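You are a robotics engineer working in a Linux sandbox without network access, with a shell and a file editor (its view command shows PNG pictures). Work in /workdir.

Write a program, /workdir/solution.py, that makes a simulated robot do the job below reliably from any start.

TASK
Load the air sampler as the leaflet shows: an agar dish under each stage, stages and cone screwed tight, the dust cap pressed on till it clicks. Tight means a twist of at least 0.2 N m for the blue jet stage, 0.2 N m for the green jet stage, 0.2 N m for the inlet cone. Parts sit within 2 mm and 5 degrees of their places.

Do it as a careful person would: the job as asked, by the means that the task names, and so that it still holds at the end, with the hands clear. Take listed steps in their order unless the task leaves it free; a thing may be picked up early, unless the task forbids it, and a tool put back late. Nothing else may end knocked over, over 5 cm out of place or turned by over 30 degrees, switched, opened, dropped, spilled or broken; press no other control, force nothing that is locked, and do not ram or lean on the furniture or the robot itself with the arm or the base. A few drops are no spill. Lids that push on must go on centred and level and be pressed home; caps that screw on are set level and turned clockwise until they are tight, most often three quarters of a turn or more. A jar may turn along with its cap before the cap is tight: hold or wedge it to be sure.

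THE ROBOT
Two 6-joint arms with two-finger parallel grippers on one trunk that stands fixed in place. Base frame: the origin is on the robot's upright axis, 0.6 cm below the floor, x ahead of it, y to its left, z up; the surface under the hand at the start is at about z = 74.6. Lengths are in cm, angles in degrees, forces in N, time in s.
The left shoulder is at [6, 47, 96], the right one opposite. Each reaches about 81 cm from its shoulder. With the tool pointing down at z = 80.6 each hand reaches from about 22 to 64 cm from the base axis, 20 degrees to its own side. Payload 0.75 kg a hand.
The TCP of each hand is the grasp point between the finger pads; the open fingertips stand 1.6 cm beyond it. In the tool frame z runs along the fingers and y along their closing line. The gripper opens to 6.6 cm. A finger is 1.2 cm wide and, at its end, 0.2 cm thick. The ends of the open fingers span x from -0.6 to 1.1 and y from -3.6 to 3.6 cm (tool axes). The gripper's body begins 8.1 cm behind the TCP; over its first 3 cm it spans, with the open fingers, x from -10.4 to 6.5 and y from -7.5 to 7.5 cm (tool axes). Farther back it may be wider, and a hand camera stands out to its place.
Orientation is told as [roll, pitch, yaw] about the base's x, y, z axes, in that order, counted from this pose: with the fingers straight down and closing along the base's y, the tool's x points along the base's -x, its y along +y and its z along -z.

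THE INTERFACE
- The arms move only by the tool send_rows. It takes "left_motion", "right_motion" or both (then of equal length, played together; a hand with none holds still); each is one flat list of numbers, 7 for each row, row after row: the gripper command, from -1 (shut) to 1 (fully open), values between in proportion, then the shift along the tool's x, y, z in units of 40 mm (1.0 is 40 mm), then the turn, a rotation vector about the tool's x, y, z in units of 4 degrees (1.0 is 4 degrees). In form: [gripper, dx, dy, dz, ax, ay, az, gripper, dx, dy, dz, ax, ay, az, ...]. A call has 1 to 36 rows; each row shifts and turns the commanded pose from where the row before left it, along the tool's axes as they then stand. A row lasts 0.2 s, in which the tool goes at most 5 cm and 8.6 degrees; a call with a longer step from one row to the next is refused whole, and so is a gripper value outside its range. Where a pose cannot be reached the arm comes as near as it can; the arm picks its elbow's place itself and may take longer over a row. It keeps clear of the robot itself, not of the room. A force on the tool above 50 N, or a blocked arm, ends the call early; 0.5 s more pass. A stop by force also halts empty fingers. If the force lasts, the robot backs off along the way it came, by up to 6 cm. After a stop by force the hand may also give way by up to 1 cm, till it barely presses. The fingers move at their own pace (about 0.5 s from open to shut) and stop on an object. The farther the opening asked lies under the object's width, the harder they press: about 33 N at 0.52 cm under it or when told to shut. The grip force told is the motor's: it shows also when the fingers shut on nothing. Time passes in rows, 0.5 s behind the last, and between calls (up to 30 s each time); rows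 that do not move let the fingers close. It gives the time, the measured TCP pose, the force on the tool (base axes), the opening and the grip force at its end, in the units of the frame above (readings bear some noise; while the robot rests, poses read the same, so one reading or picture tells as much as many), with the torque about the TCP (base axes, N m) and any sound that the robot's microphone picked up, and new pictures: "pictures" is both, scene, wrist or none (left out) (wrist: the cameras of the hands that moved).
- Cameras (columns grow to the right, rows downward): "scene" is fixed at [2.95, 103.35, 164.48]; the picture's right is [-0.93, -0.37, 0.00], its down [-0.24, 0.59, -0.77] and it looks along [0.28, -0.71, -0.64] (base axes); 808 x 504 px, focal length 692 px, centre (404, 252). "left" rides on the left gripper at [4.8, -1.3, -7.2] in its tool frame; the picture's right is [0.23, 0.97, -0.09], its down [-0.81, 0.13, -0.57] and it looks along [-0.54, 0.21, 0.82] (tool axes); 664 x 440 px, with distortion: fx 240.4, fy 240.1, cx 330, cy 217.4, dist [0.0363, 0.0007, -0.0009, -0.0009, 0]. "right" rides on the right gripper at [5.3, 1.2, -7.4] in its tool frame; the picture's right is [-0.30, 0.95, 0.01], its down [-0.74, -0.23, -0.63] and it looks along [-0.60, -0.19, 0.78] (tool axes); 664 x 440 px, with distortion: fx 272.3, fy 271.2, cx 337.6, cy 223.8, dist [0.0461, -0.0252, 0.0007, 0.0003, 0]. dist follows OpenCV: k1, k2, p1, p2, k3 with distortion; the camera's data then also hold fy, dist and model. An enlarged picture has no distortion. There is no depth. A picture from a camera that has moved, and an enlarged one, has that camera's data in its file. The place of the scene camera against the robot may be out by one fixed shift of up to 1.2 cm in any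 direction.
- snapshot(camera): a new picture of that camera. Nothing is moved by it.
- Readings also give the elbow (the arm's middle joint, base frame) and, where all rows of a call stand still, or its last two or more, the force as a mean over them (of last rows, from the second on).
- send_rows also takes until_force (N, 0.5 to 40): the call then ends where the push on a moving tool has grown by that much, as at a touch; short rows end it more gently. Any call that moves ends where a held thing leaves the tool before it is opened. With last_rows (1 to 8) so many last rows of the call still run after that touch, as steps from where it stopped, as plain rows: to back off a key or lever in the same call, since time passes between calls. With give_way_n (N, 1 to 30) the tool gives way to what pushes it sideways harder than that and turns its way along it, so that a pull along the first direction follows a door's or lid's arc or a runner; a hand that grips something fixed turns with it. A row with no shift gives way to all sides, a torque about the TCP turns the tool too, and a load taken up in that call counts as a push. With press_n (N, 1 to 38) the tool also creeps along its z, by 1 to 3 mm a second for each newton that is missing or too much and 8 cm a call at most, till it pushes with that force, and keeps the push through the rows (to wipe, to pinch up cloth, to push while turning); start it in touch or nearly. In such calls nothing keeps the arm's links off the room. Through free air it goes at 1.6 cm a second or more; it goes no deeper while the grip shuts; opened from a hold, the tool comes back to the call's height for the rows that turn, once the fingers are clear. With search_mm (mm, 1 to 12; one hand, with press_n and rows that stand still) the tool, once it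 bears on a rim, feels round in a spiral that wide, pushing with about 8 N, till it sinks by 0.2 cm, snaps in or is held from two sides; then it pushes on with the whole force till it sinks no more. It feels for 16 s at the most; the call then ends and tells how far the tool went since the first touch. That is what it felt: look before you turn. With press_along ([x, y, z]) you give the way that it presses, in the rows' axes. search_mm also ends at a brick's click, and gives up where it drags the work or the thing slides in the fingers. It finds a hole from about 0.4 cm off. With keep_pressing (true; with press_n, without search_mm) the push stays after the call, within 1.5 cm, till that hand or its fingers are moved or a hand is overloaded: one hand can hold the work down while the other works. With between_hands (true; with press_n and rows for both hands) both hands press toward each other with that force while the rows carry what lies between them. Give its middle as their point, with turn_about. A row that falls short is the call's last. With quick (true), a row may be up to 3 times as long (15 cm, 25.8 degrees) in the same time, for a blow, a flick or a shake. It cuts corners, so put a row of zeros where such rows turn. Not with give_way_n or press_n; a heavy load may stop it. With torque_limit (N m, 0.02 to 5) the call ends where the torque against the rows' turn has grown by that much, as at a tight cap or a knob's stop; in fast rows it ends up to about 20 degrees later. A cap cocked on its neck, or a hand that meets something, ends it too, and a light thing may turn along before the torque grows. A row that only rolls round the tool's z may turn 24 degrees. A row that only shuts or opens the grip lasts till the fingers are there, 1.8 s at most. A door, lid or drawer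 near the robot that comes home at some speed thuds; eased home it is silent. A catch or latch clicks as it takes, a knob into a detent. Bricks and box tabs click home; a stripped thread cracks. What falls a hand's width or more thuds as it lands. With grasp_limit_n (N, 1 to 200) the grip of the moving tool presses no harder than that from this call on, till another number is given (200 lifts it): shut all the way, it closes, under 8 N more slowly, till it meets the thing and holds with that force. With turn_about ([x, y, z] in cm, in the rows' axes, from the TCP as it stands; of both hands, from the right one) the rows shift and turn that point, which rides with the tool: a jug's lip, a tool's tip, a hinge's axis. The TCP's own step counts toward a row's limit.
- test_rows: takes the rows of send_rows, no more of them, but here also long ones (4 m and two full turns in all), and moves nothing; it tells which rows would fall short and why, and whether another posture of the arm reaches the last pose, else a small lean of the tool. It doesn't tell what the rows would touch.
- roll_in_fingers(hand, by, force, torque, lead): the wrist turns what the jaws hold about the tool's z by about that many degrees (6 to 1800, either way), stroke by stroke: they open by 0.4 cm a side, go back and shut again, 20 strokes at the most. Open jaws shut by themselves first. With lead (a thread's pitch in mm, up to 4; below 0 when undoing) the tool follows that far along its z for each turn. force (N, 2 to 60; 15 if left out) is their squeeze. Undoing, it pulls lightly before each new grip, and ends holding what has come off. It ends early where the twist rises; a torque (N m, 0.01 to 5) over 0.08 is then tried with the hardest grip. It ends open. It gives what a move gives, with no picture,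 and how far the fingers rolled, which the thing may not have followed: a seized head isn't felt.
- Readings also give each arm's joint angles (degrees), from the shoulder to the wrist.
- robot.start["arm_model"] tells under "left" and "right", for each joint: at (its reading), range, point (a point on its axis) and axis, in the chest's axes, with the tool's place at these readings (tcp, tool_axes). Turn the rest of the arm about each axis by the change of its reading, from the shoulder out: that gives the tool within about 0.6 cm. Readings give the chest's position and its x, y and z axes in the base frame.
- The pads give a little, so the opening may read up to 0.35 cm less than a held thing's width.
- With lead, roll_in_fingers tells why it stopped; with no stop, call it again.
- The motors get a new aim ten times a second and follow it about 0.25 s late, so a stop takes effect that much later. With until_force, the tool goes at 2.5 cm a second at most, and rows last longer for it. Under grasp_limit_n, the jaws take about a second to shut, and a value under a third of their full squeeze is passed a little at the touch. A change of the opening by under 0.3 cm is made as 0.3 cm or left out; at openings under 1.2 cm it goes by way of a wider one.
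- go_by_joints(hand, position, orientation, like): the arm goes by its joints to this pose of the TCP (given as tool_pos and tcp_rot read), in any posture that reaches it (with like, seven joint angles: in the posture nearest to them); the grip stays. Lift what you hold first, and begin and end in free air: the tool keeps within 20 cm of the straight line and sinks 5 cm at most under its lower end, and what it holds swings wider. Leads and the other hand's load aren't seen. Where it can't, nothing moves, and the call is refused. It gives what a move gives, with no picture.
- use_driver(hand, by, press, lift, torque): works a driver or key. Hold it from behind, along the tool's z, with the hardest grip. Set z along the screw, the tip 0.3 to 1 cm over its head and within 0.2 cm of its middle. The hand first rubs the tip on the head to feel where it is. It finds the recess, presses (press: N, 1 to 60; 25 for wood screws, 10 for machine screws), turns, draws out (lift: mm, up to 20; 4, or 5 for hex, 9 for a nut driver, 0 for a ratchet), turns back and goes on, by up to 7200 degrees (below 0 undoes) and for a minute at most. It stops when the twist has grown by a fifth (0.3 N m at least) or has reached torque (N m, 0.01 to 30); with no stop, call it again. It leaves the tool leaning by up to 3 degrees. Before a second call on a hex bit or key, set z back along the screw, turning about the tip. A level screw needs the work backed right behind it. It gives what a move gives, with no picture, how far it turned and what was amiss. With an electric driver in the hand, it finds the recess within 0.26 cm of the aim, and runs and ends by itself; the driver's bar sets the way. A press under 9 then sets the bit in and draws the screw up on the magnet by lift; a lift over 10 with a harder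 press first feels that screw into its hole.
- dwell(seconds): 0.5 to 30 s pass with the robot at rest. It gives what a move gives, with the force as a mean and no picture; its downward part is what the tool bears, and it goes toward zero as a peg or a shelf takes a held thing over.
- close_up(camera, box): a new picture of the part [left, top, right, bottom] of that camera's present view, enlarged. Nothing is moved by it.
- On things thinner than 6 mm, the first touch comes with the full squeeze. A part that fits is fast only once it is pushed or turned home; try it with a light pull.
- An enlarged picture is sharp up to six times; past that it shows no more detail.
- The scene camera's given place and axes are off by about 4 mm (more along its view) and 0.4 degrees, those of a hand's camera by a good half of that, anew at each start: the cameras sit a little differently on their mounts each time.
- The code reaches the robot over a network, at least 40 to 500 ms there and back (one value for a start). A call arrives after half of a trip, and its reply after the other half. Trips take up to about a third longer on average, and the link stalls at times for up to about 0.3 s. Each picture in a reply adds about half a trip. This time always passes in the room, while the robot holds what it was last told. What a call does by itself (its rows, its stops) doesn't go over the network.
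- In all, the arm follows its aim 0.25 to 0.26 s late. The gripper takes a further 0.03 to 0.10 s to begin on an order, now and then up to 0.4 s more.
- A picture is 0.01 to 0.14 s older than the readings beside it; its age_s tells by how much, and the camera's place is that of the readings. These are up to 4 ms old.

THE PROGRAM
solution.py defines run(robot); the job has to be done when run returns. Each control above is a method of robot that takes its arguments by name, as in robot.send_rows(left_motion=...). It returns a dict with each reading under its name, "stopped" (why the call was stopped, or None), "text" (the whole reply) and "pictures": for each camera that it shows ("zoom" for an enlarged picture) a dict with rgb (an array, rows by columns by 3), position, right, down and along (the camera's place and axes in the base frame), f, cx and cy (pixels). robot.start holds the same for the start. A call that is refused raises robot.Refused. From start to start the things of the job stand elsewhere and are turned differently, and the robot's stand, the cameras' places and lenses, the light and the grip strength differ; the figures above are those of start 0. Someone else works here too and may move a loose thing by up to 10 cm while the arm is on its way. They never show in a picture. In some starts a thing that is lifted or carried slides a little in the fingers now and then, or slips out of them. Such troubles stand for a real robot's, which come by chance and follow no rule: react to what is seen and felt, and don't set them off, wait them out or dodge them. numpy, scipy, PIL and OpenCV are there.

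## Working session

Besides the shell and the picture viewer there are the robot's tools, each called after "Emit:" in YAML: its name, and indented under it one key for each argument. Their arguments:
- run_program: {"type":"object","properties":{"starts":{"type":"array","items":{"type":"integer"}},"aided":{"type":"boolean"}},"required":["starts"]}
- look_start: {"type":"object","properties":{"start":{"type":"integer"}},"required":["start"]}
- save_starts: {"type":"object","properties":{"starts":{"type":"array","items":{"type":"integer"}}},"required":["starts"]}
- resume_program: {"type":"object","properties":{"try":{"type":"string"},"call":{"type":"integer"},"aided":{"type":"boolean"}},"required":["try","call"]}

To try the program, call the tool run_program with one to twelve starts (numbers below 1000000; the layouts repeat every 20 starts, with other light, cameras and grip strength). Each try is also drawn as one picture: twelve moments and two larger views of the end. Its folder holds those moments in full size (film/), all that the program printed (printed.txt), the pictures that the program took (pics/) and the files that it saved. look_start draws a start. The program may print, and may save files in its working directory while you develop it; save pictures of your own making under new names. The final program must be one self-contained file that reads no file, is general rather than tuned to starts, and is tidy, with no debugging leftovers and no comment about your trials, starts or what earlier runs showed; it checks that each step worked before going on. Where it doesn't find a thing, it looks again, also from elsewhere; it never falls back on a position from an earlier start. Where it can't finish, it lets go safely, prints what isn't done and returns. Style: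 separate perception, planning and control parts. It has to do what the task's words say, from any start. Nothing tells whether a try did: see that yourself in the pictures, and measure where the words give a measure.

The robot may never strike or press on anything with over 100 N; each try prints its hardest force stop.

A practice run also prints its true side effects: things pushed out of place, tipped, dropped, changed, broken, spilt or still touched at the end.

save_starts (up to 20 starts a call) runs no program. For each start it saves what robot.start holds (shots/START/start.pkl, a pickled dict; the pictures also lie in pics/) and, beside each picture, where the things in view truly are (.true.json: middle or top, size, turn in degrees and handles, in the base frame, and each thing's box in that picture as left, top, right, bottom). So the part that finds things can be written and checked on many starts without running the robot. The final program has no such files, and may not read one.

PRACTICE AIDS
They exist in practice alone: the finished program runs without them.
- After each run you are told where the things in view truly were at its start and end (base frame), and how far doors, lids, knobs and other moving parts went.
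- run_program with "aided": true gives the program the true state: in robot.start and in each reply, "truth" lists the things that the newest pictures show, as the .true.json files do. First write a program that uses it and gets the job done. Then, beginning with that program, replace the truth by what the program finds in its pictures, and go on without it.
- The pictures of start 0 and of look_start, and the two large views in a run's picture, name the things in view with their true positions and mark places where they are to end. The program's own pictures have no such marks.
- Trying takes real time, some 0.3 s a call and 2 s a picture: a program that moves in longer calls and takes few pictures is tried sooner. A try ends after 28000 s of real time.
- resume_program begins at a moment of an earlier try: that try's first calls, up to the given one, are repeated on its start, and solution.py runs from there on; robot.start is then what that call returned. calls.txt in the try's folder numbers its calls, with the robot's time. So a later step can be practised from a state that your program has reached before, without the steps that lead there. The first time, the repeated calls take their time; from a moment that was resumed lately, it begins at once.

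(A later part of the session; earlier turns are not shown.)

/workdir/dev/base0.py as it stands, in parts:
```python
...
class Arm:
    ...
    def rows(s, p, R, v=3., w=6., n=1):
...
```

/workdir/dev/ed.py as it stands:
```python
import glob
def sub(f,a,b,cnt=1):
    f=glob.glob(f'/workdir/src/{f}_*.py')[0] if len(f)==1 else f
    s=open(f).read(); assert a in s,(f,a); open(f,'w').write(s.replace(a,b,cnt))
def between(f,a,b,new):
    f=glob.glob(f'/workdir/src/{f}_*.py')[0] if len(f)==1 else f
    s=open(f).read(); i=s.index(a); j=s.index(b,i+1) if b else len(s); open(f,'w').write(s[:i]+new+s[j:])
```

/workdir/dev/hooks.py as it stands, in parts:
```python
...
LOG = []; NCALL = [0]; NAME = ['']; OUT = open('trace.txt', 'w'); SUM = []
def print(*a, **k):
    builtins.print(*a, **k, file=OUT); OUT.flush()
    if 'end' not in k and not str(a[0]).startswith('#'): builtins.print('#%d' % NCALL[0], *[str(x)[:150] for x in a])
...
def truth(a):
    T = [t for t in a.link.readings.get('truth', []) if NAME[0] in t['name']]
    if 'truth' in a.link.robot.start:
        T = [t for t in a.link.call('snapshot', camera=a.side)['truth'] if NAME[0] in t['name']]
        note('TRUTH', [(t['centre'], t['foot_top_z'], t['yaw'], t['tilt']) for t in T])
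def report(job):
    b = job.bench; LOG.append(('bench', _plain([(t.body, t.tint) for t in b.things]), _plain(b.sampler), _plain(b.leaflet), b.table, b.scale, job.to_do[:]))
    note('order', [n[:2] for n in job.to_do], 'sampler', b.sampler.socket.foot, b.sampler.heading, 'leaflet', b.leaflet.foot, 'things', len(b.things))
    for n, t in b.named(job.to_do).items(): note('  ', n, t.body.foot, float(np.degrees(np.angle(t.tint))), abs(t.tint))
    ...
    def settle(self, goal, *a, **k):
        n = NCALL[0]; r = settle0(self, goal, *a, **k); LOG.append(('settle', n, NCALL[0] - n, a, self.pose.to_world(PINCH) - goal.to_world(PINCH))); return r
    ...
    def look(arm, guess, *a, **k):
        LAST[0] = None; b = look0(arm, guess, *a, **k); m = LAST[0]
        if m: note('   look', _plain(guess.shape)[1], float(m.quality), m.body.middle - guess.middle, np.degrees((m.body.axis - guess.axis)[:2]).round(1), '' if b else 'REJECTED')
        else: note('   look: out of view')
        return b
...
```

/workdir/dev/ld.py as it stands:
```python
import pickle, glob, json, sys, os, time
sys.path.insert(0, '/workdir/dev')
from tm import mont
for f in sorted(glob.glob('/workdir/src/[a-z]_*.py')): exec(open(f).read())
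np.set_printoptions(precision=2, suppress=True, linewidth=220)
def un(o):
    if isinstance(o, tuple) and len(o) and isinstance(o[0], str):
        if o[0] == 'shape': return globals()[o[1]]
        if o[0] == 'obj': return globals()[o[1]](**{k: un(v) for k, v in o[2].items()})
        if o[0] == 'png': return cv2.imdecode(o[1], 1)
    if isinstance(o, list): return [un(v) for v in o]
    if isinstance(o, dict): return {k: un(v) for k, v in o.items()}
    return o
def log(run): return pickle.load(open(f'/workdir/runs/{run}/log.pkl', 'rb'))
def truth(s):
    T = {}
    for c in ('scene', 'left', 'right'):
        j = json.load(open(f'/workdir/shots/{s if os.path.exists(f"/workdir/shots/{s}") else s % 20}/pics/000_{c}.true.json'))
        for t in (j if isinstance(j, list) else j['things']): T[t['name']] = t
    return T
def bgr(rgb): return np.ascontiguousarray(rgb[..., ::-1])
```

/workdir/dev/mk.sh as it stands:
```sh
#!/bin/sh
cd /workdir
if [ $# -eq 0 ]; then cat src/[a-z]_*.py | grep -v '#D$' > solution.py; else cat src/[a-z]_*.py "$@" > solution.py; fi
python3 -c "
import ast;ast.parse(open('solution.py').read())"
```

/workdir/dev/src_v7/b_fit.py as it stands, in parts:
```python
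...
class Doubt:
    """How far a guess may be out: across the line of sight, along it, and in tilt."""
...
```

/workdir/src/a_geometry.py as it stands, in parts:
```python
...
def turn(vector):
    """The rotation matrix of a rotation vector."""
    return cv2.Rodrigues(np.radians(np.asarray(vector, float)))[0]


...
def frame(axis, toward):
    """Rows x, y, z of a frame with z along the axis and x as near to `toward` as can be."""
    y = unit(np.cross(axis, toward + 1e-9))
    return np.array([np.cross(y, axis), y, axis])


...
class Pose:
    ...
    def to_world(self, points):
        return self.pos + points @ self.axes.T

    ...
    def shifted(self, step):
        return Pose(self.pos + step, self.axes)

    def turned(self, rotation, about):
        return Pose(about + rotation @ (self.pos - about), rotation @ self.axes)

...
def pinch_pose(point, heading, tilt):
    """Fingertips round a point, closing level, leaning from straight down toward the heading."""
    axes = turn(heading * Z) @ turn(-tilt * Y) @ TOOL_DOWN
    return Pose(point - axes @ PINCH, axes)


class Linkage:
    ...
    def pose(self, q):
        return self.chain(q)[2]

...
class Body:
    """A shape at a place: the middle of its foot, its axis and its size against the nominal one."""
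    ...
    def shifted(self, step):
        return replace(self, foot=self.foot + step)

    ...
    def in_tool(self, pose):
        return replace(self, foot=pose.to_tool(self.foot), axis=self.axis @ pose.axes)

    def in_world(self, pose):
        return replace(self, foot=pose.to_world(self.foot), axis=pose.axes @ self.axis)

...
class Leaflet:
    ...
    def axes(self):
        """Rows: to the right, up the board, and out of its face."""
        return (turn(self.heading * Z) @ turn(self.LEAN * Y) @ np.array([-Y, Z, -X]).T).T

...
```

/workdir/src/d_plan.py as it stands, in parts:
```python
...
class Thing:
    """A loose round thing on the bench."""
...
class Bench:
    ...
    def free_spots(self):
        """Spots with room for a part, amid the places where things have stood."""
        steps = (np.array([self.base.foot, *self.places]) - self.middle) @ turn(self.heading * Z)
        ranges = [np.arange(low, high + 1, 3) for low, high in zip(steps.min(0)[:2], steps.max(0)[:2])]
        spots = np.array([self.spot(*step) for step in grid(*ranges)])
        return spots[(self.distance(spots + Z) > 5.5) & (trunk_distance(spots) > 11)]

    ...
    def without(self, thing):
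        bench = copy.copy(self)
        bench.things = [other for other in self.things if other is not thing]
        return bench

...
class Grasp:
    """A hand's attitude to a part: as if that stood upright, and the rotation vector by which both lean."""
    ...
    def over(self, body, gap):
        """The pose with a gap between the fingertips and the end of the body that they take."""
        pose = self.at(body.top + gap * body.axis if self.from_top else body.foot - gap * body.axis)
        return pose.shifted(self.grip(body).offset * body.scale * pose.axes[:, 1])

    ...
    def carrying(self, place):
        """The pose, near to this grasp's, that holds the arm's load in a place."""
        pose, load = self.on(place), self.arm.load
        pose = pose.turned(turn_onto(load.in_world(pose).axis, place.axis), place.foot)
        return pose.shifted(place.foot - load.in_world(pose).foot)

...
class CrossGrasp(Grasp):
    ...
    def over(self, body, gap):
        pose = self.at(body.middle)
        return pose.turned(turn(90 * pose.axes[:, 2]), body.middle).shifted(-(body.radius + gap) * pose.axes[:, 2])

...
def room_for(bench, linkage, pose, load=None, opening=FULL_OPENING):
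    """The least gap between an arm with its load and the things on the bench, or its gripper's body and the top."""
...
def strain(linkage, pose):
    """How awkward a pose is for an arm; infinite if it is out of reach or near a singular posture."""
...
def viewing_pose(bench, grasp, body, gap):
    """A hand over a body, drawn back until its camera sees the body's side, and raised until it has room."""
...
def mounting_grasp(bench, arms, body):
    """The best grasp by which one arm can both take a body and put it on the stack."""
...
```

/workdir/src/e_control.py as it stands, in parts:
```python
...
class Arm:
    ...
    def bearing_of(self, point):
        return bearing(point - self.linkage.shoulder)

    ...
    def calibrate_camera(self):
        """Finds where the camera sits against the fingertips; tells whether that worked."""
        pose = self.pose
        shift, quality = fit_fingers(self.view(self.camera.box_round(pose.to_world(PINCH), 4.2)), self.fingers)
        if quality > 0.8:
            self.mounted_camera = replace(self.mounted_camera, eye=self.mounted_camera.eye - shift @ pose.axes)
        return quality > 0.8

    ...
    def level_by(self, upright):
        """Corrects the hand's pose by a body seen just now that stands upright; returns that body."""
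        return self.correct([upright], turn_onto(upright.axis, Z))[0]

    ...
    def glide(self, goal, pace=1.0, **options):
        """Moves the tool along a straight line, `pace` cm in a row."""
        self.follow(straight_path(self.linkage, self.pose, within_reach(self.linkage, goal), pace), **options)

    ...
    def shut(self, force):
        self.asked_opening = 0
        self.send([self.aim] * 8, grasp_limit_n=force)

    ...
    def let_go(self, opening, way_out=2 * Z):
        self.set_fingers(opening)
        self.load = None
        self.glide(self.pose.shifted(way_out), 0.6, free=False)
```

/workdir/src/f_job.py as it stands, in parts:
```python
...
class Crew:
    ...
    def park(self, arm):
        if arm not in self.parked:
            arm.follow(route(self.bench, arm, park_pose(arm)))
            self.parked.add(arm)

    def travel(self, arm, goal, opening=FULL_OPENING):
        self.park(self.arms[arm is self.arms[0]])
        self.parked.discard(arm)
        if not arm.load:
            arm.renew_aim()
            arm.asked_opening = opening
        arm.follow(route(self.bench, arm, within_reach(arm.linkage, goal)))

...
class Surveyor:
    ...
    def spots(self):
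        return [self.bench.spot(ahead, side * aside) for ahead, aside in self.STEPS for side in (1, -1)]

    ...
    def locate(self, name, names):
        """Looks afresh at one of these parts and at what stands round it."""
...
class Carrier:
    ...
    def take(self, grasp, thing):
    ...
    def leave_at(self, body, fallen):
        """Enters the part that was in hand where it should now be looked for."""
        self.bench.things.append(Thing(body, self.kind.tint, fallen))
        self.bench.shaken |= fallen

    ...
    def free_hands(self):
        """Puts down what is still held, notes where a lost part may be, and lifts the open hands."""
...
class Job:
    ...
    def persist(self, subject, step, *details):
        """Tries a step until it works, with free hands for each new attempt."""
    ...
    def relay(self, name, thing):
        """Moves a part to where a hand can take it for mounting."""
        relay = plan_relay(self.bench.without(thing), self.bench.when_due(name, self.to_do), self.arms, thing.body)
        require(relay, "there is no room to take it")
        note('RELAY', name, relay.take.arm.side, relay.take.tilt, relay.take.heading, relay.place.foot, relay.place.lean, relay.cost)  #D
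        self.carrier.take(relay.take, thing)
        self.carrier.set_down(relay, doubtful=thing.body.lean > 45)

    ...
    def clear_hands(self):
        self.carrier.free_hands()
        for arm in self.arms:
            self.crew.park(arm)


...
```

```bash
cd /workdir && cat > solution.py <<'EOF'
import numpy as np, cv2
def run(robot):
    ims=[]; R=dict(robot.start)
    def shot():
        r=robot.close_up(camera='right',box=[190,110,490,310]); ims.append(r['pictures']['zoom']['rgb'][...,::-1])
        r=robot.snapshot(camera='right')
        print(R['right_tool_pos'],R['right_tcp_rot'],R['right_gripper_width'],[(t['centre'],t['tilt']) for t in r['truth'] if 'blue' in t['name']])
    shot()
    for w in (6.1,5.75):
        R.update(robot.send_rows(right_motion=[2*w/6.6-1,0,0,0,0,0,0]*3)); shot()
    R.update(robot.send_rows(right_motion=[-1,0,0,0,0,0,0]*8,grasp_limit_n=16)); shot()
    cv2.imwrite('seq.png',np.vstack([np.hstack(ims[:2]),np.hstack(ims[2:])]))
EOF
```

```text
(no output)
```

Emit:
resume_program:
  try: "037_start382"
  call: 113
  aided: true

```text
start 382: the program ran to its end; ended at 284 s after 11 calls; force stops 0; side effects: air stage blue is still touched; picture: runs/039_start382/film.png
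truly, at the start (base frame, cm): yellow agar dish middle [53.9, 23.2, 74.3], turned 62.0 degrees; red agar dish middle [33.3, -3.2, 74.3], turned 171.0 degrees; brown agar dish middle [34.1, -15.3, 74.3], turned 80.0 degrees; blue jet stage middle [73.1, -24.6, 75.5], turned 177.0 degrees; green jet stage middle [52.9, -26.3, 75.5], turned -23.0 degrees; inlet cone middle [58.9, -16.4, 76.4], turned -62.0 degrees; orange dust cap middle [46.4, 15.0, 74.5], turned -171.0 degrees; crusted electrode middle [53.2, -98.0, 74.5], turned -80.0 degrees
truly, at the end (base frame, cm): yellow agar dish middle [48.8, -1.2, 81.5], turned -29.0 degrees; red agar dish middle [33.3, -3.2, 74.3], turned 171.0 degrees; brown agar dish middle [34.1, -15.3, 74.3], turned 80.0 degrees; blue jet stage middle [73.7, -24.4, 75.5], turned -171.0 degrees; green jet stage middle [52.9, -26.3, 75.5], turned -23.0 degrees; inlet cone middle [58.9, -16.4, 76.4], turned -62.0 degrees; orange dust cap middle [46.4, 15.0, 74.5], turned -171.0 degrees; box of sampling gloves middle [96.1, -41.2, 77.1], turned -98.0 degrees; leaflet middle [79.1, 4.4, 87.8], turned -88.0 degrees
[72.79, -25.13, 77.99] [-1.4, -37.3, 20.6] 6.6 [([73.1, -24.6, 75.5], 0)]
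[72.76, -25.11, 77.94] [-1.8, -37.2, 21.4] 6.09 [([73.1, -24.6, 75.5], 0)]
[72.77, -25.09, 77.94] [-1.7, -37.2, 21.4] 5.71 [([73.1, -24.6, 75.5], 0)]
[72.79, -25.1, 77.9] [-1.5, -37.2, 20.9] 5.51 [([73.7, -24.4, 75.5], 0)]
```

View /workdir/runs/039_start382/seq.png

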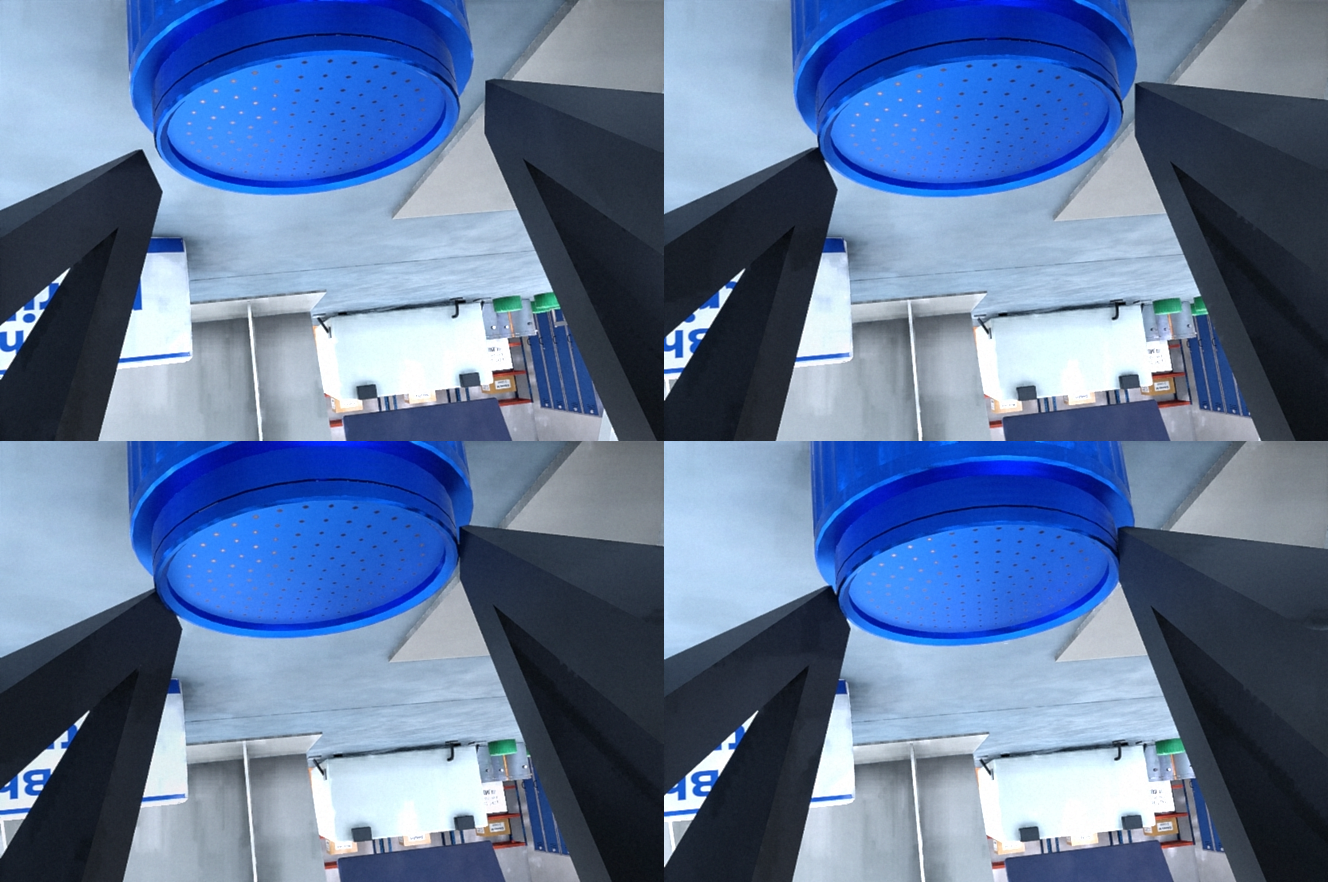

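```bash
cd /workdir && cat > dev/x_grip.py <<'EOF'

def run(robot):
    job=Job(robot); crew=job.crew; bench=job.bench; arm=job.arms[1]
    for a in job.arms: a.calibrate_camera(); crew.park(a)
    T=[t for t in robot.start['truth'] if 'green' in t['name']][0]
    scale=SC; bench.table=T['foot_top_z'][0]; bench.scale=scale
    body=Body(STAGE,np.r_[T['centre'][:2],bench.table],Z,scale)
    bench.things=[Thing(body,1)]
    g=Grasp(arm,arm.bearing_of(body.foot),40)
    crew.travel(arm,viewing_pose(bench,g,body,4.5)); body=arm.level_by(look(arm,body,Doubt(4,3,5))); home=body
    rng=np.random.default_rng(SEED); rows=[]
    for k in range(70):
        g=Grasp(arm,arm.bearing_of(body.foot)+rng.uniform(-12,12),TILT)
        f,d=rng.uniform(-0.1,0.7),rng.uniform(0.1,0.5)
        try:
            arm.glide(g.over(body,1.6)); body=look(arm,body,Doubt(1,1,3)) or look(arm,body,Doubt(3,4,3))
            if body is None: break
            arm.settle(g.over(body,0.8),.3,.3); body=look(arm,body,Doubt(1,1,3)) or body
            fw=turn(g.heading*Z)@X
            arm.settle(g.over(body,0.4).shifted(f*fw),.08,.2)
            goal=g.over(body,-d).shifted(f*fw); arm.glide(goal,.3,nudge=True,free=False); arm.settle(goal,.12,.1,tries=3)
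            p0=arm.pose.to_world(PINCH)-body.top
            try: arm.shut(16)
            except Slip: pass
            p1=arm.pose.to_world(PINCH)-body.top; w=arm.opening
            b=look(arm,body,Doubt(1,1,6)) if w>4 else None
            row=[p0@fw,-p0[2],p1@fw,-p1[2],w/scale]+([(b.top-body.top)@fw,np.degrees((b.axis-body.axis)@fw)] if b else [9,9])
            if b:
                arm.load=b.in_tool(arm.pose)
                try:
                    arm.glide(arm.pose.shifted(1.5*Z),.4,free=False); gs=arm.load.in_world(arm.pose); b2=look(arm,gs,Doubt(1,1,8))
                    row+=[(b2.top-gs.top)@fw,np.degrees((b2.axis-gs.axis)@fw)] if b2 else [9,9]
                    if b2:
                        arm.load=b2.in_tool(arm.pose)
                        arm.glide(g.carrying(home.shifted(0.8*Z)),.5,free=False); arm.glide(g.carrying(home.shifted(-.1*Z)),.3,free=False)
                        body=replace(arm.load.in_world(arm.pose),axis=Z)
                except Slip: row+=[8,8]
            else: body=body.shifted(2*fw)
            rows.append(row); print('#',np.array(row))
            arm.let_go(6.6)
        except Mishap as m:
            print('#',m); arm.let_go(6.6)
    pickle.dump(rows,open('rows.pkl','wb'))
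EOF
(echo 'SC=1.018; SEED=1; TILT=41'; cat dev/x_grip.py) > /tmp/x.py; sh dev/mk.sh dev/hooks.py /tmp/x.py
```

```text
(no output)
```

Emit:
run_program:
  starts: [382,342]
  aided: true

```text
start 382: the program crashed; ended at 622 s after 357 calls; force stops 0; side effects: the hand isn't clear of air stage green; picture: runs/040_start382/film.png
truly, at the start (base frame, cm): yellow agar dish middle [53.9, 23.2, 74.3], turned 62.0 degrees; red agar dish middle [33.3, -3.2, 74.3], turned 171.0 degrees; brown agar dish middle [34.1, -15.3, 74.3], turned 80.0 degrees; blue jet stage middle [73.1, -24.6, 75.5], turned 177.0 degrees; green jet stage middle [52.9, -26.3, 75.5], turned -23.0 degrees; inlet cone middle [58.9, -16.4, 76.4], turned -62.0 degrees; orange dust cap middle [46.4, 15.0, 74.5], turned -171.0 degrees; crusted electrode middle [53.2, -98.0, 74.5], turned -80.0 degrees
truly, at the end (base frame, cm): yellow agar dish middle [53.9, 23.2, 74.3], turned 62.0 degrees; red agar dish middle [33.3, -3.2, 74.3], turned 171.0 degrees; brown agar dish middle [34.1, -15.3, 74.3], turned 80.0 degrees; blue jet stage middle [73.1, -24.6, 75.5], turned 177.0 degrees; green jet stage middle [51.6, -25.7, 75.5], turned -48.0 degrees; inlet cone middle [58.9, -16.4, 76.4], turned -62.0 degrees; orange dust cap middle [46.4, 15.0, 74.5], turned -171.0 degrees; leaflet middle [79.1, 4.4, 87.8], turned -88.0 degrees
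Traceback (most recent call last):
  File "solution.py", line 2248, in run
    arm.glide(g.over(body,1.6)); body=look(arm,body,Doubt(1,1,3)) or look(arm,body,Doubt(3,4,3))
    ~~~~~~~~~^^^^^^^^^^^^^^^^^^
  File "solution.py", line 1550, in glide
    self.follow(straight_path(self.linkage, self.pose, within_reach(self.linkage, goal), pace), **options)
    ~~~~~~~~~~~^^^^^^^^^^^^^^^^^^^^^^^^^^^^^^^^^^^^^^^^^^^^^^^^^^^^^^^^^^^^^^^^^^^^^^^^^^^^^^^^^^^^^^^^^^^
  File "solution.py", line 1542, in follow
    self.send([self.motors.pose(aim) for aim in aims], **options)
    ~~~~~~~~~^^^^^^^^^^^^^^^^^^^^^^^^^^^^^^^^^^^^^^^^^^^^^^^^^^^^
  File "solution.py", line 1522, in send
    raise Mishap("the hand fell short of its goal")
<run_path>.Mishap: the hand fell short of its goal

During handling of the above exception, another exception occurred:

Traceback (most recent call last):
  File "solution.py", line 2274, in run
    print('#',m); arm.let_go(6.6)
                  ~~~~~~~~~~^^^^^
  File "solution.py", line 1576, in let_go
    self.glide(self.pose.shifted(way_out), 0.6, free=False)
    ~~~~~~~~~~^^^^^^^^^^^^^^^^^^^^^^^^^^^^^^^^^^^^^^^^^^^^^
  File "solution.py", line 1550, in glide
    self.follow(straight_path(self.linkage, self.pose, within_reach(self.linkage, goal), pace), **options)
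    ~~~~~~~~~~~^^^^^^^^^^^^^^^^^^^^^^^^^^^^^^^^^^^^^^^^^^^^^^^^^^^^^^^^^^^^^^^^^^^^^^^^^^^^^^^^^^^^^^^^^^^
  File "solution.py", line 1542, in follow
    self.send([self.motors.pose(aim) for aim in aims], **options)
    ~~~~~~~~~^^^^^^^^^^^^^^^^^^^^^^^^^^^^^^^^^^^^^^^^^^^^^^^^^^^^
  File "solution.py", line 1522, in send
    raise Mishap("the hand fell short of its goal")
<run_path>.Mishap: the hand fell short of its goal

start 342: the program crashed; ended at 220 s after 134 calls; force stops 0; side effects: the hand isn't clear of air stage green; picture: runs/040_start342/film.png
truly, at the start (base frame, cm): yellow agar dish middle [53.9, 23.2, 74.3], turned 62.0 degrees; red agar dish middle [33.3, -3.2, 74.3], turned 171.0 degrees; brown agar dish middle [34.1, -15.3, 74.3], turned 80.0 degrees; blue jet stage middle [73.1, -24.6, 75.5], turned 177.0 degrees; green jet stage middle [52.9, -26.3, 75.5], turned -23.0 degrees; inlet cone middle [58.9, -16.4, 76.4], turned -62.0 degrees; orange dust cap middle [46.4, 15.0, 74.5], turned -171.0 degrees
truly, at the end (base frame, cm): yellow agar dish middle [53.9, 23.2, 74.3], turned 62.0 degrees; red agar dish middle [33.3, -3.2, 74.3], turned 171.0 degrees; brown agar dish middle [34.1, -15.3, 74.3], turned 80.0 degrees; blue jet stage middle [73.1, -24.6, 75.5], turned 177.0 degrees; green jet stage middle [52.9, -26.4, 75.5], turned -25.0 degrees; inlet cone middle [58.9, -16.4, 76.4], turned -62.0 degrees; orange dust cap middle [46.4, 15.0, 74.5], turned -171.0 degrees; leaflet middle [79.1, 4.4, 87.8], turned -88.0 degrees
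Traceback (most recent call last):
  File "solution.py", line 2248, in run
    arm.glide(g.over(body,1.6)); body=look(arm,body,Doubt(1,1,3)) or look(arm,body,Doubt(3,4,3))
    ~~~~~~~~~^^^^^^^^^^^^^^^^^^
  File "solution.py", line 1550, in glide
    self.follow(straight_path(self.linkage, self.pose, within_reach(self.linkage, goal), pace), **options)
    ~~~~~~~~~~~^^^^^^^^^^^^^^^^^^^^^^^^^^^^^^^^^^^^^^^^^^^^^^^^^^^^^^^^^^^^^^^^^^^^^^^^^^^^^^^^^^^^^^^^^^^
  File "solution.py", line 1542, in follow
    self.send([self.motors.pose(aim) for aim in aims], **options)
    ~~~~~~~~~^^^^^^^^^^^^^^^^^^^^^^^^^^^^^^^^^^^^^^^^^^^^^^^^^^^^
  File "solution.py", line 1522, in send
    raise Mishap("the hand fell short of its goal")
<run_path>.Mishap: the hand fell short of its goal

During handling of the above exception, another exception occurred:

Traceback (most recent call last):
  File "solution.py", line 2274, in run
    print('#',m); arm.let_go(6.6)
                  ~~~~~~~~~~^^^^^
  File "solution.py", line 1576, in let_go
    self.glide(self.pose.shifted(way_out), 0.6, free=False)
    ~~~~~~~~~~^^^^^^^^^^^^^^^^^^^^^^^^^^^^^^^^^^^^^^^^^^^^^
  File "solution.py", line 1550, in glide
    self.follow(straight_path(self.linkage, self.pose, within_reach(self.linkage, goal), pace), **options)
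    ~~~~~~~~~~~^^^^^^^^^^^^^^^^^^^^^^^^^^^^^^^^^^^^^^^^^^^^^^^^^^^^^^^^^^^^^^^^^^^^^^^^^^^^^^^^^^^^^^^^^^^
  File "solution.py", line 1542, in follow
    self.send([self.motors.pose(aim) for aim in aims], **options)
    ~~~~~~~~~^^^^^^^^^^^^^^^^^^^^^^^^^^^^^^^^^^^^^^^^^^^^^^^^^^^^
  File "solution.py", line 1522, in send
    raise Mishap("the hand fell short of its goal")
<run_path>.Mishap: the hand fell short of its goal
```

```bash
cd /workdir && grep -h '^# \[' runs/040_start382/trace.txt runs/040_start342/trace.txt | sort -k3 -n | cut -c1-100; sed -i "s/'green' in/'blue' in/; s/; home=body$/; home=body.shifted(-3*unit((body.foot-arm.linkage.shoulder)*[1,1,0]))/; s/f,d=rng.uniform(-0.1,0.7),rng.uniform(0.1,0.5)/f,d=(rng.uniform(-0.1,0.7),rng.uniform(0.1,0.5)) if k else (.4,.3)/; s/range(70)/range(50)/; s/(-12,12)/(-8,8)/" dev/x_grip.py; (echo 'SC=1.018; SEED=1; TILT=41'; cat dev/x_grip.py) > /tmp/x.py; sh dev/mk.sh dev/hooks.py /tmp/x.py
```

```text
# [ 0.04  0.5  -0.04  0.5   5.44 -0.43  1.01  0.   -0.02]
# [ 0.05  0.3   0.01  0.36  5.51 -0.57  1.23 -0.   -0.32]
# [ 0.12  0.19  0.13  0.24  5.44 -0.48  1.51  0.   -0.33]
# [ 0.13  0.38  0.2   0.36  5.8   0.22 -0.78  0.   -0.21]
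# [ 0.15  0.57  0.1   0.62  6.11  0.51 -1.06  0.   -0.  ]
# [ 0.22  0.22  0.29  0.19  5.78  0.26 -0.94  0.03  0.17]
# [ 0.3   0.21  0.21  0.24  5.44 -0.39  0.73 -0.   -0.28]
# [0.14 0.33 0.2  0.42 0.   9.   9.  ]
# [0.14 0.34 0.08 0.37 0.   9.   9.  ]
# [-0.1   0.37 -0.1   0.37  5.54  0.03  0.1  -0.   -0.38]
# [-0.07  0.4  -0.06  0.39  5.44 -0.04  0.42  0.    0.02]
# [ 0.41  0.45  0.37  0.47  5.51 -0.35  1.02 -0.   -0.  ]
# [0.32 0.43 0.45 0.45 0.   9.   9.  ]
# [ 0.5   0.26  0.39  0.28  5.41 -0.56  1.18  0.   -0.13]
# [ 0.5   0.37  0.53  0.35  5.48 -0.27  0.13  0.   -0.02]
# [ 0.53  0.23  0.52  0.23  5.49  0.   -0.24 -0.01 -0.34]
# [ 0.53  0.41  0.51  0.27  5.49  0.01 -0.2  -0.   -0.03]
# [-0.05  0.54 -0.05  0.5   6.08  0.17 -0.35  8.    8.  ]
# [ 0.59  0.09  0.59  0.11  5.44 -0.28  0.38  0.   -0.18]
# [ 0.59  0.29  0.58  0.27  5.51 -0.04 -0.07 -0.   -0.12]
# [ 0.61  0.33  0.64  0.3   5.44 -0.24  0.74  0.   -0.23]
```

Emit:
run_program:
  starts: [382,342]
  aided: true

```text
start 382: the program ran to its end; ended at 1350 s after 805 calls; force stops 0; side effects: the hand isn't clear of air stage blue; picture: runs/041_start382/film.png
truly, at the start (base frame, cm): yellow agar dish middle [53.9, 23.2, 74.3], turned 62.0 degrees; red agar dish middle [33.3, -3.2, 74.3], turned 171.0 degrees; brown agar dish middle [34.1, -15.3, 74.3], turned 80.0 degrees; blue jet stage middle [73.1, -24.6, 75.5], turned 177.0 degrees; green jet stage middle [52.9, -26.3, 75.5], turned -23.0 degrees; inlet cone middle [58.9, -16.4, 76.4], turned -62.0 degrees; orange dust cap middle [46.4, 15.0, 74.5], turned -171.0 degrees; crusted electrode middle [53.2, -98.0, 74.5], turned -80.0 degrees
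truly, at the end (base frame, cm): yellow agar dish middle [53.9, 23.2, 74.3], turned 62.0 degrees; red agar dish middle [33.3, -3.2, 74.3], turned 171.0 degrees; brown agar dish middle [34.1, -15.3, 74.3], turned 80.0 degrees; blue jet stage middle [70.1, -25.4, 75.5], turned -158.0 degrees; green jet stage middle [52.9, -26.3, 75.5], turned -23.0 degrees; orange dust cap middle [46.4, 15.0, 74.5], turned -171.0 degrees; box of sampling gloves middle [96.1, -41.2, 77.1], turned -98.0 degrees; leaflet middle [79.1, 4.4, 87.8], turned -88.0 degrees

start 342: the program ran to its end; ended at 1180 s after 798 calls; force stops 0; side effects: the hand isn't clear of air stage blue; picture: runs/041_start342/film.png
truly, at the start (base frame, cm): yellow agar dish middle [53.9, 23.2, 74.3], turned 62.0 degrees; red agar dish middle [33.3, -3.2, 74.3], turned 171.0 degrees; brown agar dish middle [34.1, -15.3, 74.3], turned 80.0 degrees; blue jet stage middle [73.1, -24.6, 75.5], turned 177.0 degrees; green jet stage middle [52.9, -26.3, 75.5], turned -23.0 degrees; inlet cone middle [58.9, -16.4, 76.4], turned -62.0 degrees; orange dust cap middle [46.4, 15.0, 74.5], turned -171.0 degrees
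truly, at the end (base frame, cm): yellow agar dish middle [53.9, 23.2, 74.3], turned 62.0 degrees; red agar dish middle [33.3, -3.2, 74.3], turned 171.0 degrees; brown agar dish middle [34.1, -15.3, 74.3], turned 80.0 degrees; blue jet stage middle [70.4, -25.6, 75.5], turned 158.0 degrees; green jet stage middle [52.9, -26.3, 75.5], turned -23.0 degrees; inlet cone middle [58.9, -16.4, 76.4], turned -62.0 degrees; orange dust cap middle [46.4, 15.0, 74.5], turned -171.0 degrees; box of sampling gloves middle [96.1, -41.2, 77.1], turned -98.0 degrees; leaflet middle [79.1, 4.4, 87.8], turned -88.0 degrees
```

```bash
cd /workdir && python3 - <<'EOF'
import re,numpy as np
np.set_printoptions(precision=2,suppress=True,linewidth=200)
for r in ('041_start382','041_start342'):
    R=[[float(x) for x in re.findall(r'-?\d+\.\d*',l)] for l in open(f'/workdir/runs/{r}/trace.txt') if l.startswith('# [')]
    print(r,len(R))
    for x in sorted(R): print(' '.join('%.2f'%v for v in x).replace('0.','.'))
EOF
```

```text
041_start382 50
-.19 .44 -.17 .33 5.41 .53 -.39 .00 -.12
-.02 .15 -.13 .30 5.44 .06 -.07 .00 .01
-.02 .49 .04 .48 6.08 .00 .13 8.00 8.00
.02 .41 .05 .38 5.51 .29 .03 -.00 -.56
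.03 .16 .03 .17 5.44 .34 -.12 -.00 -.03
.10 .16 .10 .14 5.44 .08 -.14 .00 .01
.10 .50 .05 .40 .00 9.00 9.00
.12 .09 .11 .11 5.44 .56 -.07 -.00 -.74
.13 .07 .18 .05 5.44 .28 -.07 -.00 -.24
.13 .18 .19 .16 5.44 .34 .03 .00 -.01
.13 .32 .13 .39 5.51 .04 .01 .00 -.28
.17 .26 .23 .19 5.44 .07 -.04 -.00 -.04
.17 .40 .18 .38 5.48 -.00 .04 .00 -.11
.19 .24 .20 .22 5.51 -.00 -.06 .00 .06
.20 .15 .18 .18 5.44 .33 .05 -.00 -.01
.20 .50 .30 .35 5.44 .09 .18 .00 -.02
.22 .22 .31 .12 5.54 -.01 -.01 .00 -.42
.27 -.00 .28 -.01 5.51 .02 -.08 -.00 -.14
.28 .10 .21 .16 5.51 .00 .10 -.00 -.08
.28 .18 .36 .13 5.51 .06 -.21 .00 .06
.28 .32 .29 .31 5.54 .02 .02 -.00 -.10
.30 .11 .29 .11 5.51 -.02 .12 .00 -.07
.30 .37 .36 .32 5.54 .06 -.23 .00 .03
.30 .44 .35 .36 5.44 .12 .33 -.00 -.03
.33 .04 .31 .09 5.44 .08 -.06 .00 -.03
.33 .35 .27 .34 5.51 -.07 -.02 .00 .05
.38 .57 .38 .57 6.08 -.03 .02 8.00 8.00
.42 .42 .41 .46 .00 9.00 9.00
.45 .19 .47 .11 5.44 .01 .02 .00 -.00
.45 .35 .46 .35 5.54 .14 -.38 .00 .10
.45 .36 .43 .32 5.54 -.02 .03 .00 -.01
.46 .38 .47 .37 5.44 .01 -.07 .00 -.01
.48 .48 .48 .48 6.08 .01 .06 8.00 8.00
.49 .40 .42 .40 5.51 -.01 -.09 .01 -.06
.49 .56 .48 .56 6.11 .07 .02 -.01 -.52
.50 .22 .49 .25 5.48 .00 .04 .00 -.57
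.51 .26 .51 .31 5.44 .03 -.16 .00 .03
.52 .11 .42 .26 5.48 .10 -.30 .01 .08
.53 .22 .53 .22 5.48 .00 .02 .00 -.02
.53 .37 .51 .30 5.44 -.03 -.14 .00 .02
.53 .46 .52 .32 5.51 -.05 -.04 .00 .00
.54 .55 .60 .49 6.11 .09 -.27 -.01 -.52
.58 .12 .58 .11 5.54 .00 .04 -.00 -.01
.58 .28 .58 .28 5.51 -.00 .05 .00 -.24
.61 .61 .61 .61 6.11 .11 -.05 .00 -.06
.62 .08 .68 .02 5.48 -.02 -.01 -.00 -.01
.64 .03 .64 .04 5.48 -.02 .07 -.00 -.00
.71 .42 .78 .36 5.44 .21 -.03 .00 -.01
.75 .28 .76 .28 5.44 -.01 .06 -.00 -.03
.75 .42 .71 .44 5.51 -.01 .08 .00 .01
041_start342 50
-.09 .24 -.09 .23 5.44 .04 -.03 .00 -.20
-.04 .42 .12 .32 5.44 .73 .04 -.00 -.45
.03 .19 -.03 .37 5.44 .31 -.04 -.00 -.33
.05 .47 -.03 .43 5.54 .03 -.03 -.00 -.23
.06 .43 .05 .37 5.44 .06 -.07 -.00 -.01
.09 .29 .18 .28 5.44 .32 -.07 .00 -.22
.09 .42 .09 .41 6.10 .00 -.00 8.00 8.00
.12 .35 .15 .36 5.52 .02 .00 -.00 -.43
.17 .28 .17 .31 5.44 .14 -.06 .00 -.04
.18 .07 .14 .10 5.44 .23 -.09 -.00 -.05
.19 .15 .18 .14 5.54 -.02 -.00 -.00 -.63
.20 .33 .18 .32 5.54 -.05 .01 -.00 -.50
.20 .39 .21 .39 5.52 .03 -.04 -.01 -.91
.23 .06 .21 .06 5.44 .21 -.14 -.00 -.93
.23 .12 .30 .13 5.44 .22 -.05 .01 -.01
.25 .20 .21 .25 5.44 .09 .03 -.00 -.34
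.25 .47 .23 .38 5.54 .02 .03 -.00 -.37
.27 .39 .30 .36 5.54 .07 .09 -.01 -.62
.30 .20 .26 .24 5.44 .09 .02 -.00 -.02
.31 .45 .43 .31 5.44 .18 -.09 -.00 .02
.32 .22 .32 .23 5.46 .03 -.03 .02 -.11
.34 .19 .32 .20 5.54 .01 .12 .00 -.31
.34 .54 .37 .54 6.10 .03 .02 -.00 -.36
.35 .12 .40 .12 5.49 .02 .03 -.00 -.46
.35 .20 .34 .20 5.54 -.01 .06 -.00 -.26
.39 -.12 .40 -.11 5.54 .03 .04 -.00 -.48
.40 .25 .38 .25 5.54 .03 -.04 -.01 -.36
.40 .39 .40 .38 5.46 -.02 .11 .00 -.30
.40 .45 .47 .38 5.46 -.31 .07 -.00 -.14
.44 .16 .39 .18 5.49 .01 .02 -.00 -.79
.44 .46 .49 .39 5.46 .03 .08 .00 -.30
.44 .65 .42 .65 6.21 .00 .05 .00 -.12
.45 -.15 .48 -.17 5.44 .13 .01 .00 -.03
.46 .18 .46 .19 5.54 .01 -.02 -.00 -.21
.47 .39 .44 .40 5.54 -.00 -.06 -.01 -.09
.49 .23 .51 .22 5.54 -.00 -.09 -.02 -.46
.49 .49 .57 .38 5.44 -.06 -.05 .00 -.17
.50 .10 .41 .31 5.49 .03 .07 -.00 -.29
.51 .41 .53 .37 5.52 .00 -.06 -.00 -.17
.52 .53 .56 .41 5.44 -.05 .13 .00 -.37
.54 .17 .66 .12 5.46 .11 -.03 -.00 -.35
.58 .33 .69 .34 5.44 .10 .06 .00 -.30
.59 .13 .59 .14 5.54 .01 .08 .00 -.34
.59 .15 .65 .16 5.46 .08 .06 .00 -.25
.60 .52 .60 .52 6.10 .03 .02 8.00 8.00
.61 .21 .65 .30 5.52 .07 -.02 -.00 -.80
.61 .49 .61 .50 6.16 -.02 .05 -.03 -2.30
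.64 .30 .69 .35 5.54 .06 -.02 .00 -.37
.69 .10 .69 .15 5.52 .12 -.33 -.00 -.30
.69 .39 .68 .40 5.49 -.01 -.02 -.00 -.14
```

```bash
cd /workdir && grep -h -B40 "stroke" runs/03[567]_*/trace.txt | grep -E "^#[0-9]+ stroke" | awk '{print $4}' | sort -n | uniq -c | tr '\n' ';'; for f in runs/03[567]_*/trace.txt; do grep -E "^#[0-9]+ stroke" $f | head -2; done | awk '{print $4}' | sort -n | uniq -c | tr '\n' ';'
python3 - <<'EOF'
exec(open('/workdir/dev/ed.py').read())
between('d','    def on(self, body):\n        """The pose that grips','    def carrying','''    def on(self, body):
        """The pose that grips a body.

        Tilted fingertips go less far in from its end and past its axis, the sooner if their corner might meet a ledge.
        """
        grip, steepness = self.grip(body), max(55 - abs(abs(self.tilt) - 90), 0)
        caution = grip.over_ledge * np.interp(abs(self.tilt), [22, 40], [0, 1])
        pose = self.over(body, steepness / 150 + 0.22 * caution - grip.depth * body.scale)
        onward = frame(body.axis, pose.axes[:, 2])[0]
        return pose.shifted(max(steepness - 15, 0) / 75 * pose.axes[:, 2] + 0.45 * caution * onward)

''')
EOF
python3 dev/grips.py runs/029_* runs/031_* runs/035_* runs/036_* runs/037_* && python3 - <<'EOF'
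import pickle,numpy as np
np.set_printoptions(suppress=True,precision=2)
R=pickle.load(open('/tmp/grips.pkl','rb'))
for sh in ('DISH','CONE','CAP'):
  S=[r for r in R if r[2]==sh and r[6]<78]
  for lo,hi in ((0,22),(22,30),(30,38),(38,46),(46,90)):
    A=np.array([[r[5]/r[13],*r[7:13]] for r in S if lo<=r[3]<hi])
    if len(A): print(sh,lo,len(A),'min',A.min(0),'max',A.max(0))
EOF
```

```text
     38 0;      2 6;     10 12;     16 18;      9 24;     14 28;      7 32;      2 36;     26 0;      2 6;      7 12;     11 18;      6 24;     12 28;      1 32;DISH 0 30 min [ 3.07 -0.09 -0.14 -0.65 -0.16 -0.17 -0.84] max [ 4.98  0.11  0.2  -0.39  0.44  0.2   0.43]
DISH 22 117 min [ 4.87 -0.14 -0.16 -0.9  -0.19 -0.25 -1.04] max [ 5.01  0.13  0.15 -0.39  0.24  0.26 -0.24]
DISH 30 27 min [ 4.88 -0.08 -0.17 -0.87 -0.11 -0.17 -0.87] max [ 5.    0.06  0.17 -0.41  0.19  0.25 -0.42]
DISH 38 10 min [ 4.85 -0.12 -0.14 -0.6  -0.05 -0.28 -0.53] max [ 4.97  0.06  0.02 -0.35  0.12  0.16 -0.38]
CONE 0 5 min [ 2.29 -0.14 -0.07 -0.77 -0.13 -0.07 -0.73] max [ 2.34 -0.03  0.02 -0.63  0.02  0.03 -0.63]
CONE 22 38 min [ 2.26 -0.11 -0.09 -0.86 -0.12 -0.11 -0.89] max [ 2.37  0.13  0.14 -0.61  0.15  0.17 -0.6 ]
CONE 30 17 min [ 2.28 -0.12 -0.2  -0.95 -0.11 -0.19 -0.94] max [ 2.37  0.14  0.17 -0.63  0.22  0.11 -0.6 ]
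CONE 38 5 min [ 2.29 -0.03 -0.04 -0.76 -0.04 -0.05 -0.76] max [ 2.34  0.06  0.12 -0.59  0.18  0.13 -0.56]
CONE 46 6 min [ 2.28 -0.04  0.01 -0.68 -0.03  0.02 -0.71] max [ 2.37  0.12  0.12 -0.59  0.12  0.13 -0.59]
CAP 0 4 min [ 2.93 -0.12 -0.03 -0.86  0.01 -0.05 -0.87] max [ 2.97  0.07  0.14 -0.69  0.04  0.19 -0.66]
CAP 22 33 min [ 2.9  -0.2  -0.19 -0.9  -0.32 -0.19 -0.96] max [ 2.98  0.07  0.18 -0.69  0.1   0.23 -0.61]
CAP 30 13 min [ 2.9  -0.17 -0.14 -0.88 -0.16 -0.12 -0.88] max [ 2.98  0.11  0.09 -0.63  0.15  0.19 -0.1 ]
CAP 38 8 min [ 2.89 -0.06 -0.07 -0.8  -0.08 -0.14 -0.83] max [ 2.94  0.04  0.1  -0.65  0.07  0.16 -0.61]
```

```bash
cd /workdir && cat dev/inject.py; grep -h -A1 "left the tool" runs/0{29,31,35,36,37}_*/printed.txt | grep "left the tool" | awk '{print $2,$3}' | sort | uniq -c; grep -H "HUNT" runs/0{29,31,35,36,37}_*/trace.txt | grep -v 035_start314 | sed 's/runs.//; s/.trace.txt//' | cut -c1-130
```

```text
# ---- injected drops ----
_bring0 = Carrier.bring; DONE = {}
def _bring(self, grasp, thing):
    _bring0(self, grasp, thing); arm = grasp.arm
    rnd = np.random.default_rng(int(self.bench.table * 1e4) + len(self.bench.stack))
    if NAME[0] not in DONE and rnd.random() < (0.15 if arm.load.shape is DISH else 0.5 if arm.load.shape is STAGE else 0.8):
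        DONE[NAME[0]] = 1
        d = rnd.uniform(0.5, 4.5); off = turn((self.grasp.heading + 180 + rnd.uniform(-110, 110)) * Z) @ X * d
        arm.glide(arm.pose.shifted(off)); arm.set_fingers(arm.opening + 0.9); arm.glide(arm.pose.shifted(2 * Z)); arm.set_fingers(0)
        raise Slip('DROP %.1f' % d)
    DONE[NAME[0]] = 1
Carrier.bring = _bring
      4 blue jet
     12 green jet
      3 inlet cone:
029_start303:#313 HUNT [ 43.54 -20.91  75.71] 0 [ 43.58 -21.1   75.65] [-0.   -0.01  1.  ]
029_start304:#415 HUNT [ 32.78 -34.63  76.06] 0 [ 32.84 -34.53  76.13] [-0.01  0.01  1.  ]
029_start304:#607 HUNT [ 50.8  -17.25  76.95] 0 [ 50.8  -17.19  76.92] [-0.    0.01  1.  ]
031_start309:#137 HUNT [47.73 -6.39 83.62] 5 [46.76 -5.57 83.4 ] [-0.09 -0.02  1.  ]
031_start309:#149 HUNT [47.56 -6.37 83.45] 6 [47.9  -5.54 82.16] [ 0.05 -0.03  1.  ]
031_start309:#162 HUNT [47.58 -6.41 83.68] 4 [47.89 -5.55 82.11] [ 0.04 -0.04  1.  ]
031_start309:#471 HUNT [ 46.04 -35.08  75.49] 1 [ 45.85 -35.17  75.53] [-0.02 -0.01  1.  ]
031_start312:#487 HUNT [ 57.53 -19.65  75.93] 0 [ 57.61 -19.58  76.05] [-0.  0.  1.]
035_start322:#128 HUNT [ 67.66 -13.8   77.3 ] 91 [ 67.93 -14.37  76.44] [ 0.48 -0.88  0.01]
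035_start322:#144 HUNT [ 67.71 -13.63  77.65] 91 [ 67.92 -14.62  76.5 ] [ 0.47 -0.88  0.01]
035_start322:#154 HUNT [ 67.57 -13.65  77.22] 93 [ 67.94 -14.37  76.41] [ 0.48 -0.88  0.01]
035_start322:#171 HUNT [ 67.7  -13.62  77.58] 91 [ 67.92 -14.6   76.49] [ 0.47 -0.88  0.01]
035_start322:#189 HUNT [ 67.69 -13.62  77.6 ] 91 [ 67.92 -14.58  76.46] [ 0.47 -0.88  0.01]
035_start322:#205 HUNT [ 67.7  -13.63  77.61] 91 [ 67.94 -14.6   76.48] [ 0.47 -0.88  0.01]
035_start322:#223 HUNT [ 67.72 -13.65  77.63] 91 [ 67.92 -14.61  76.48] [ 0.47 -0.88  0.01]
036_start333:#348 HUNT [ 60.83 -27.9   76.15] 1 [ 60.83 -27.97  76.28] [-0.01  0.02  1.  ]
036_start336:#523 HUNT [38.32 -0.26 76.65] 1 [37.98 -0.8  76.71] [-0.01  0.01  1.  ]
037_start340:#255 HUNT [47.04 17.32 82.85] 32 [47.08 17.23 82.86] [-0.07 -0.52  0.85]
```

```bash
cd /workdir && cat > dev/tumble.py <<'EOF'

# ---- recovery practice: lays parts down anyhow and has them set upright again ----
def run(robot):
    job = Job(robot); b = job.bench; S = job.surveyor; C = job.carrier
    try:
        for arm in job.arms: arm.calibrate_camera(); job.crew.park(arm)
        job.persist("sampler", S.find_sampler); job.order = job.persist("leaflet", S.read_order); job.persist("parts", S.search, job.order); report(job)
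        rnd = np.random.default_rng(int(b.table * 1e4))
        for name in WHICH:
            try:
                C.kind = PARTS[name]; NAME[0] = name
                thing = S.locate(name, job.order); g = mounting_grasp(b.without(thing), job.arms, thing.body)
                if not g: continue
                arm = g.arm; C.take(g, thing); spots = b.free_spots(); best = None
                for _ in range(600):
                    spot = spots[rnd.integers(len(spots))]; roll = rnd.choice([90, -90, 150, -150, 175, -175])
                    p = pinch_pose(spot + rnd.uniform(5, 8) * Z, arm.bearing_of(spot) + rnd.uniform(-50, 50), rnd.uniform(55, 80))
                    p = p.turned(turn(roll * p.axes[:, 2]), p.to_world(PINCH))
                    if strain(arm.linkage, p) < 8 and room_for(b, arm.linkage, p, arm.load) > 1.5: best = p; break
                if best: job.crew.travel(arm, best)
                load = arm.load.in_world(arm.pose); arm.let_go(6.6); C.leave_at(load, True); b.shaken = False
                seq = []
                def step():
                    thing = S.locate(name, job.order); seq.append(round(thing.body.lean))
                    if thing.body.lean < 1 and mounting_grasp(b.without(thing), job.arms, thing.body): return True
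                    job.relay(name, thing)
                ok = False
                for k in range(6):
                    if job.persist(name, step): ok = True; break
                print('RESULT', name, 'released at', round(load.lean), seq, ok)
            except (Stuck, Mishap) as e:
                print('RESULT', name, locals().get('seq'), 'FAILED', e); job.order = [n for n in job.order if n != name]
                with contextlib.suppress(Mishap): C.free_hands()
        job.clear_hands()
    except Exception: print('CRASH', traceback.format_exc()[-140:]); print('#', traceback.format_exc())
    finally: pickle.dump(LOG, open('log.pkl', 'wb'))
EOF
(echo 'WHICH=["blue jet stage","green jet stage","inlet cone","dust cap"]'; cat dev/tumble.py) > /tmp/x.py; sh dev/mk.sh dev/hooks.py /tmp/x.py
```

```text
(no output)
```

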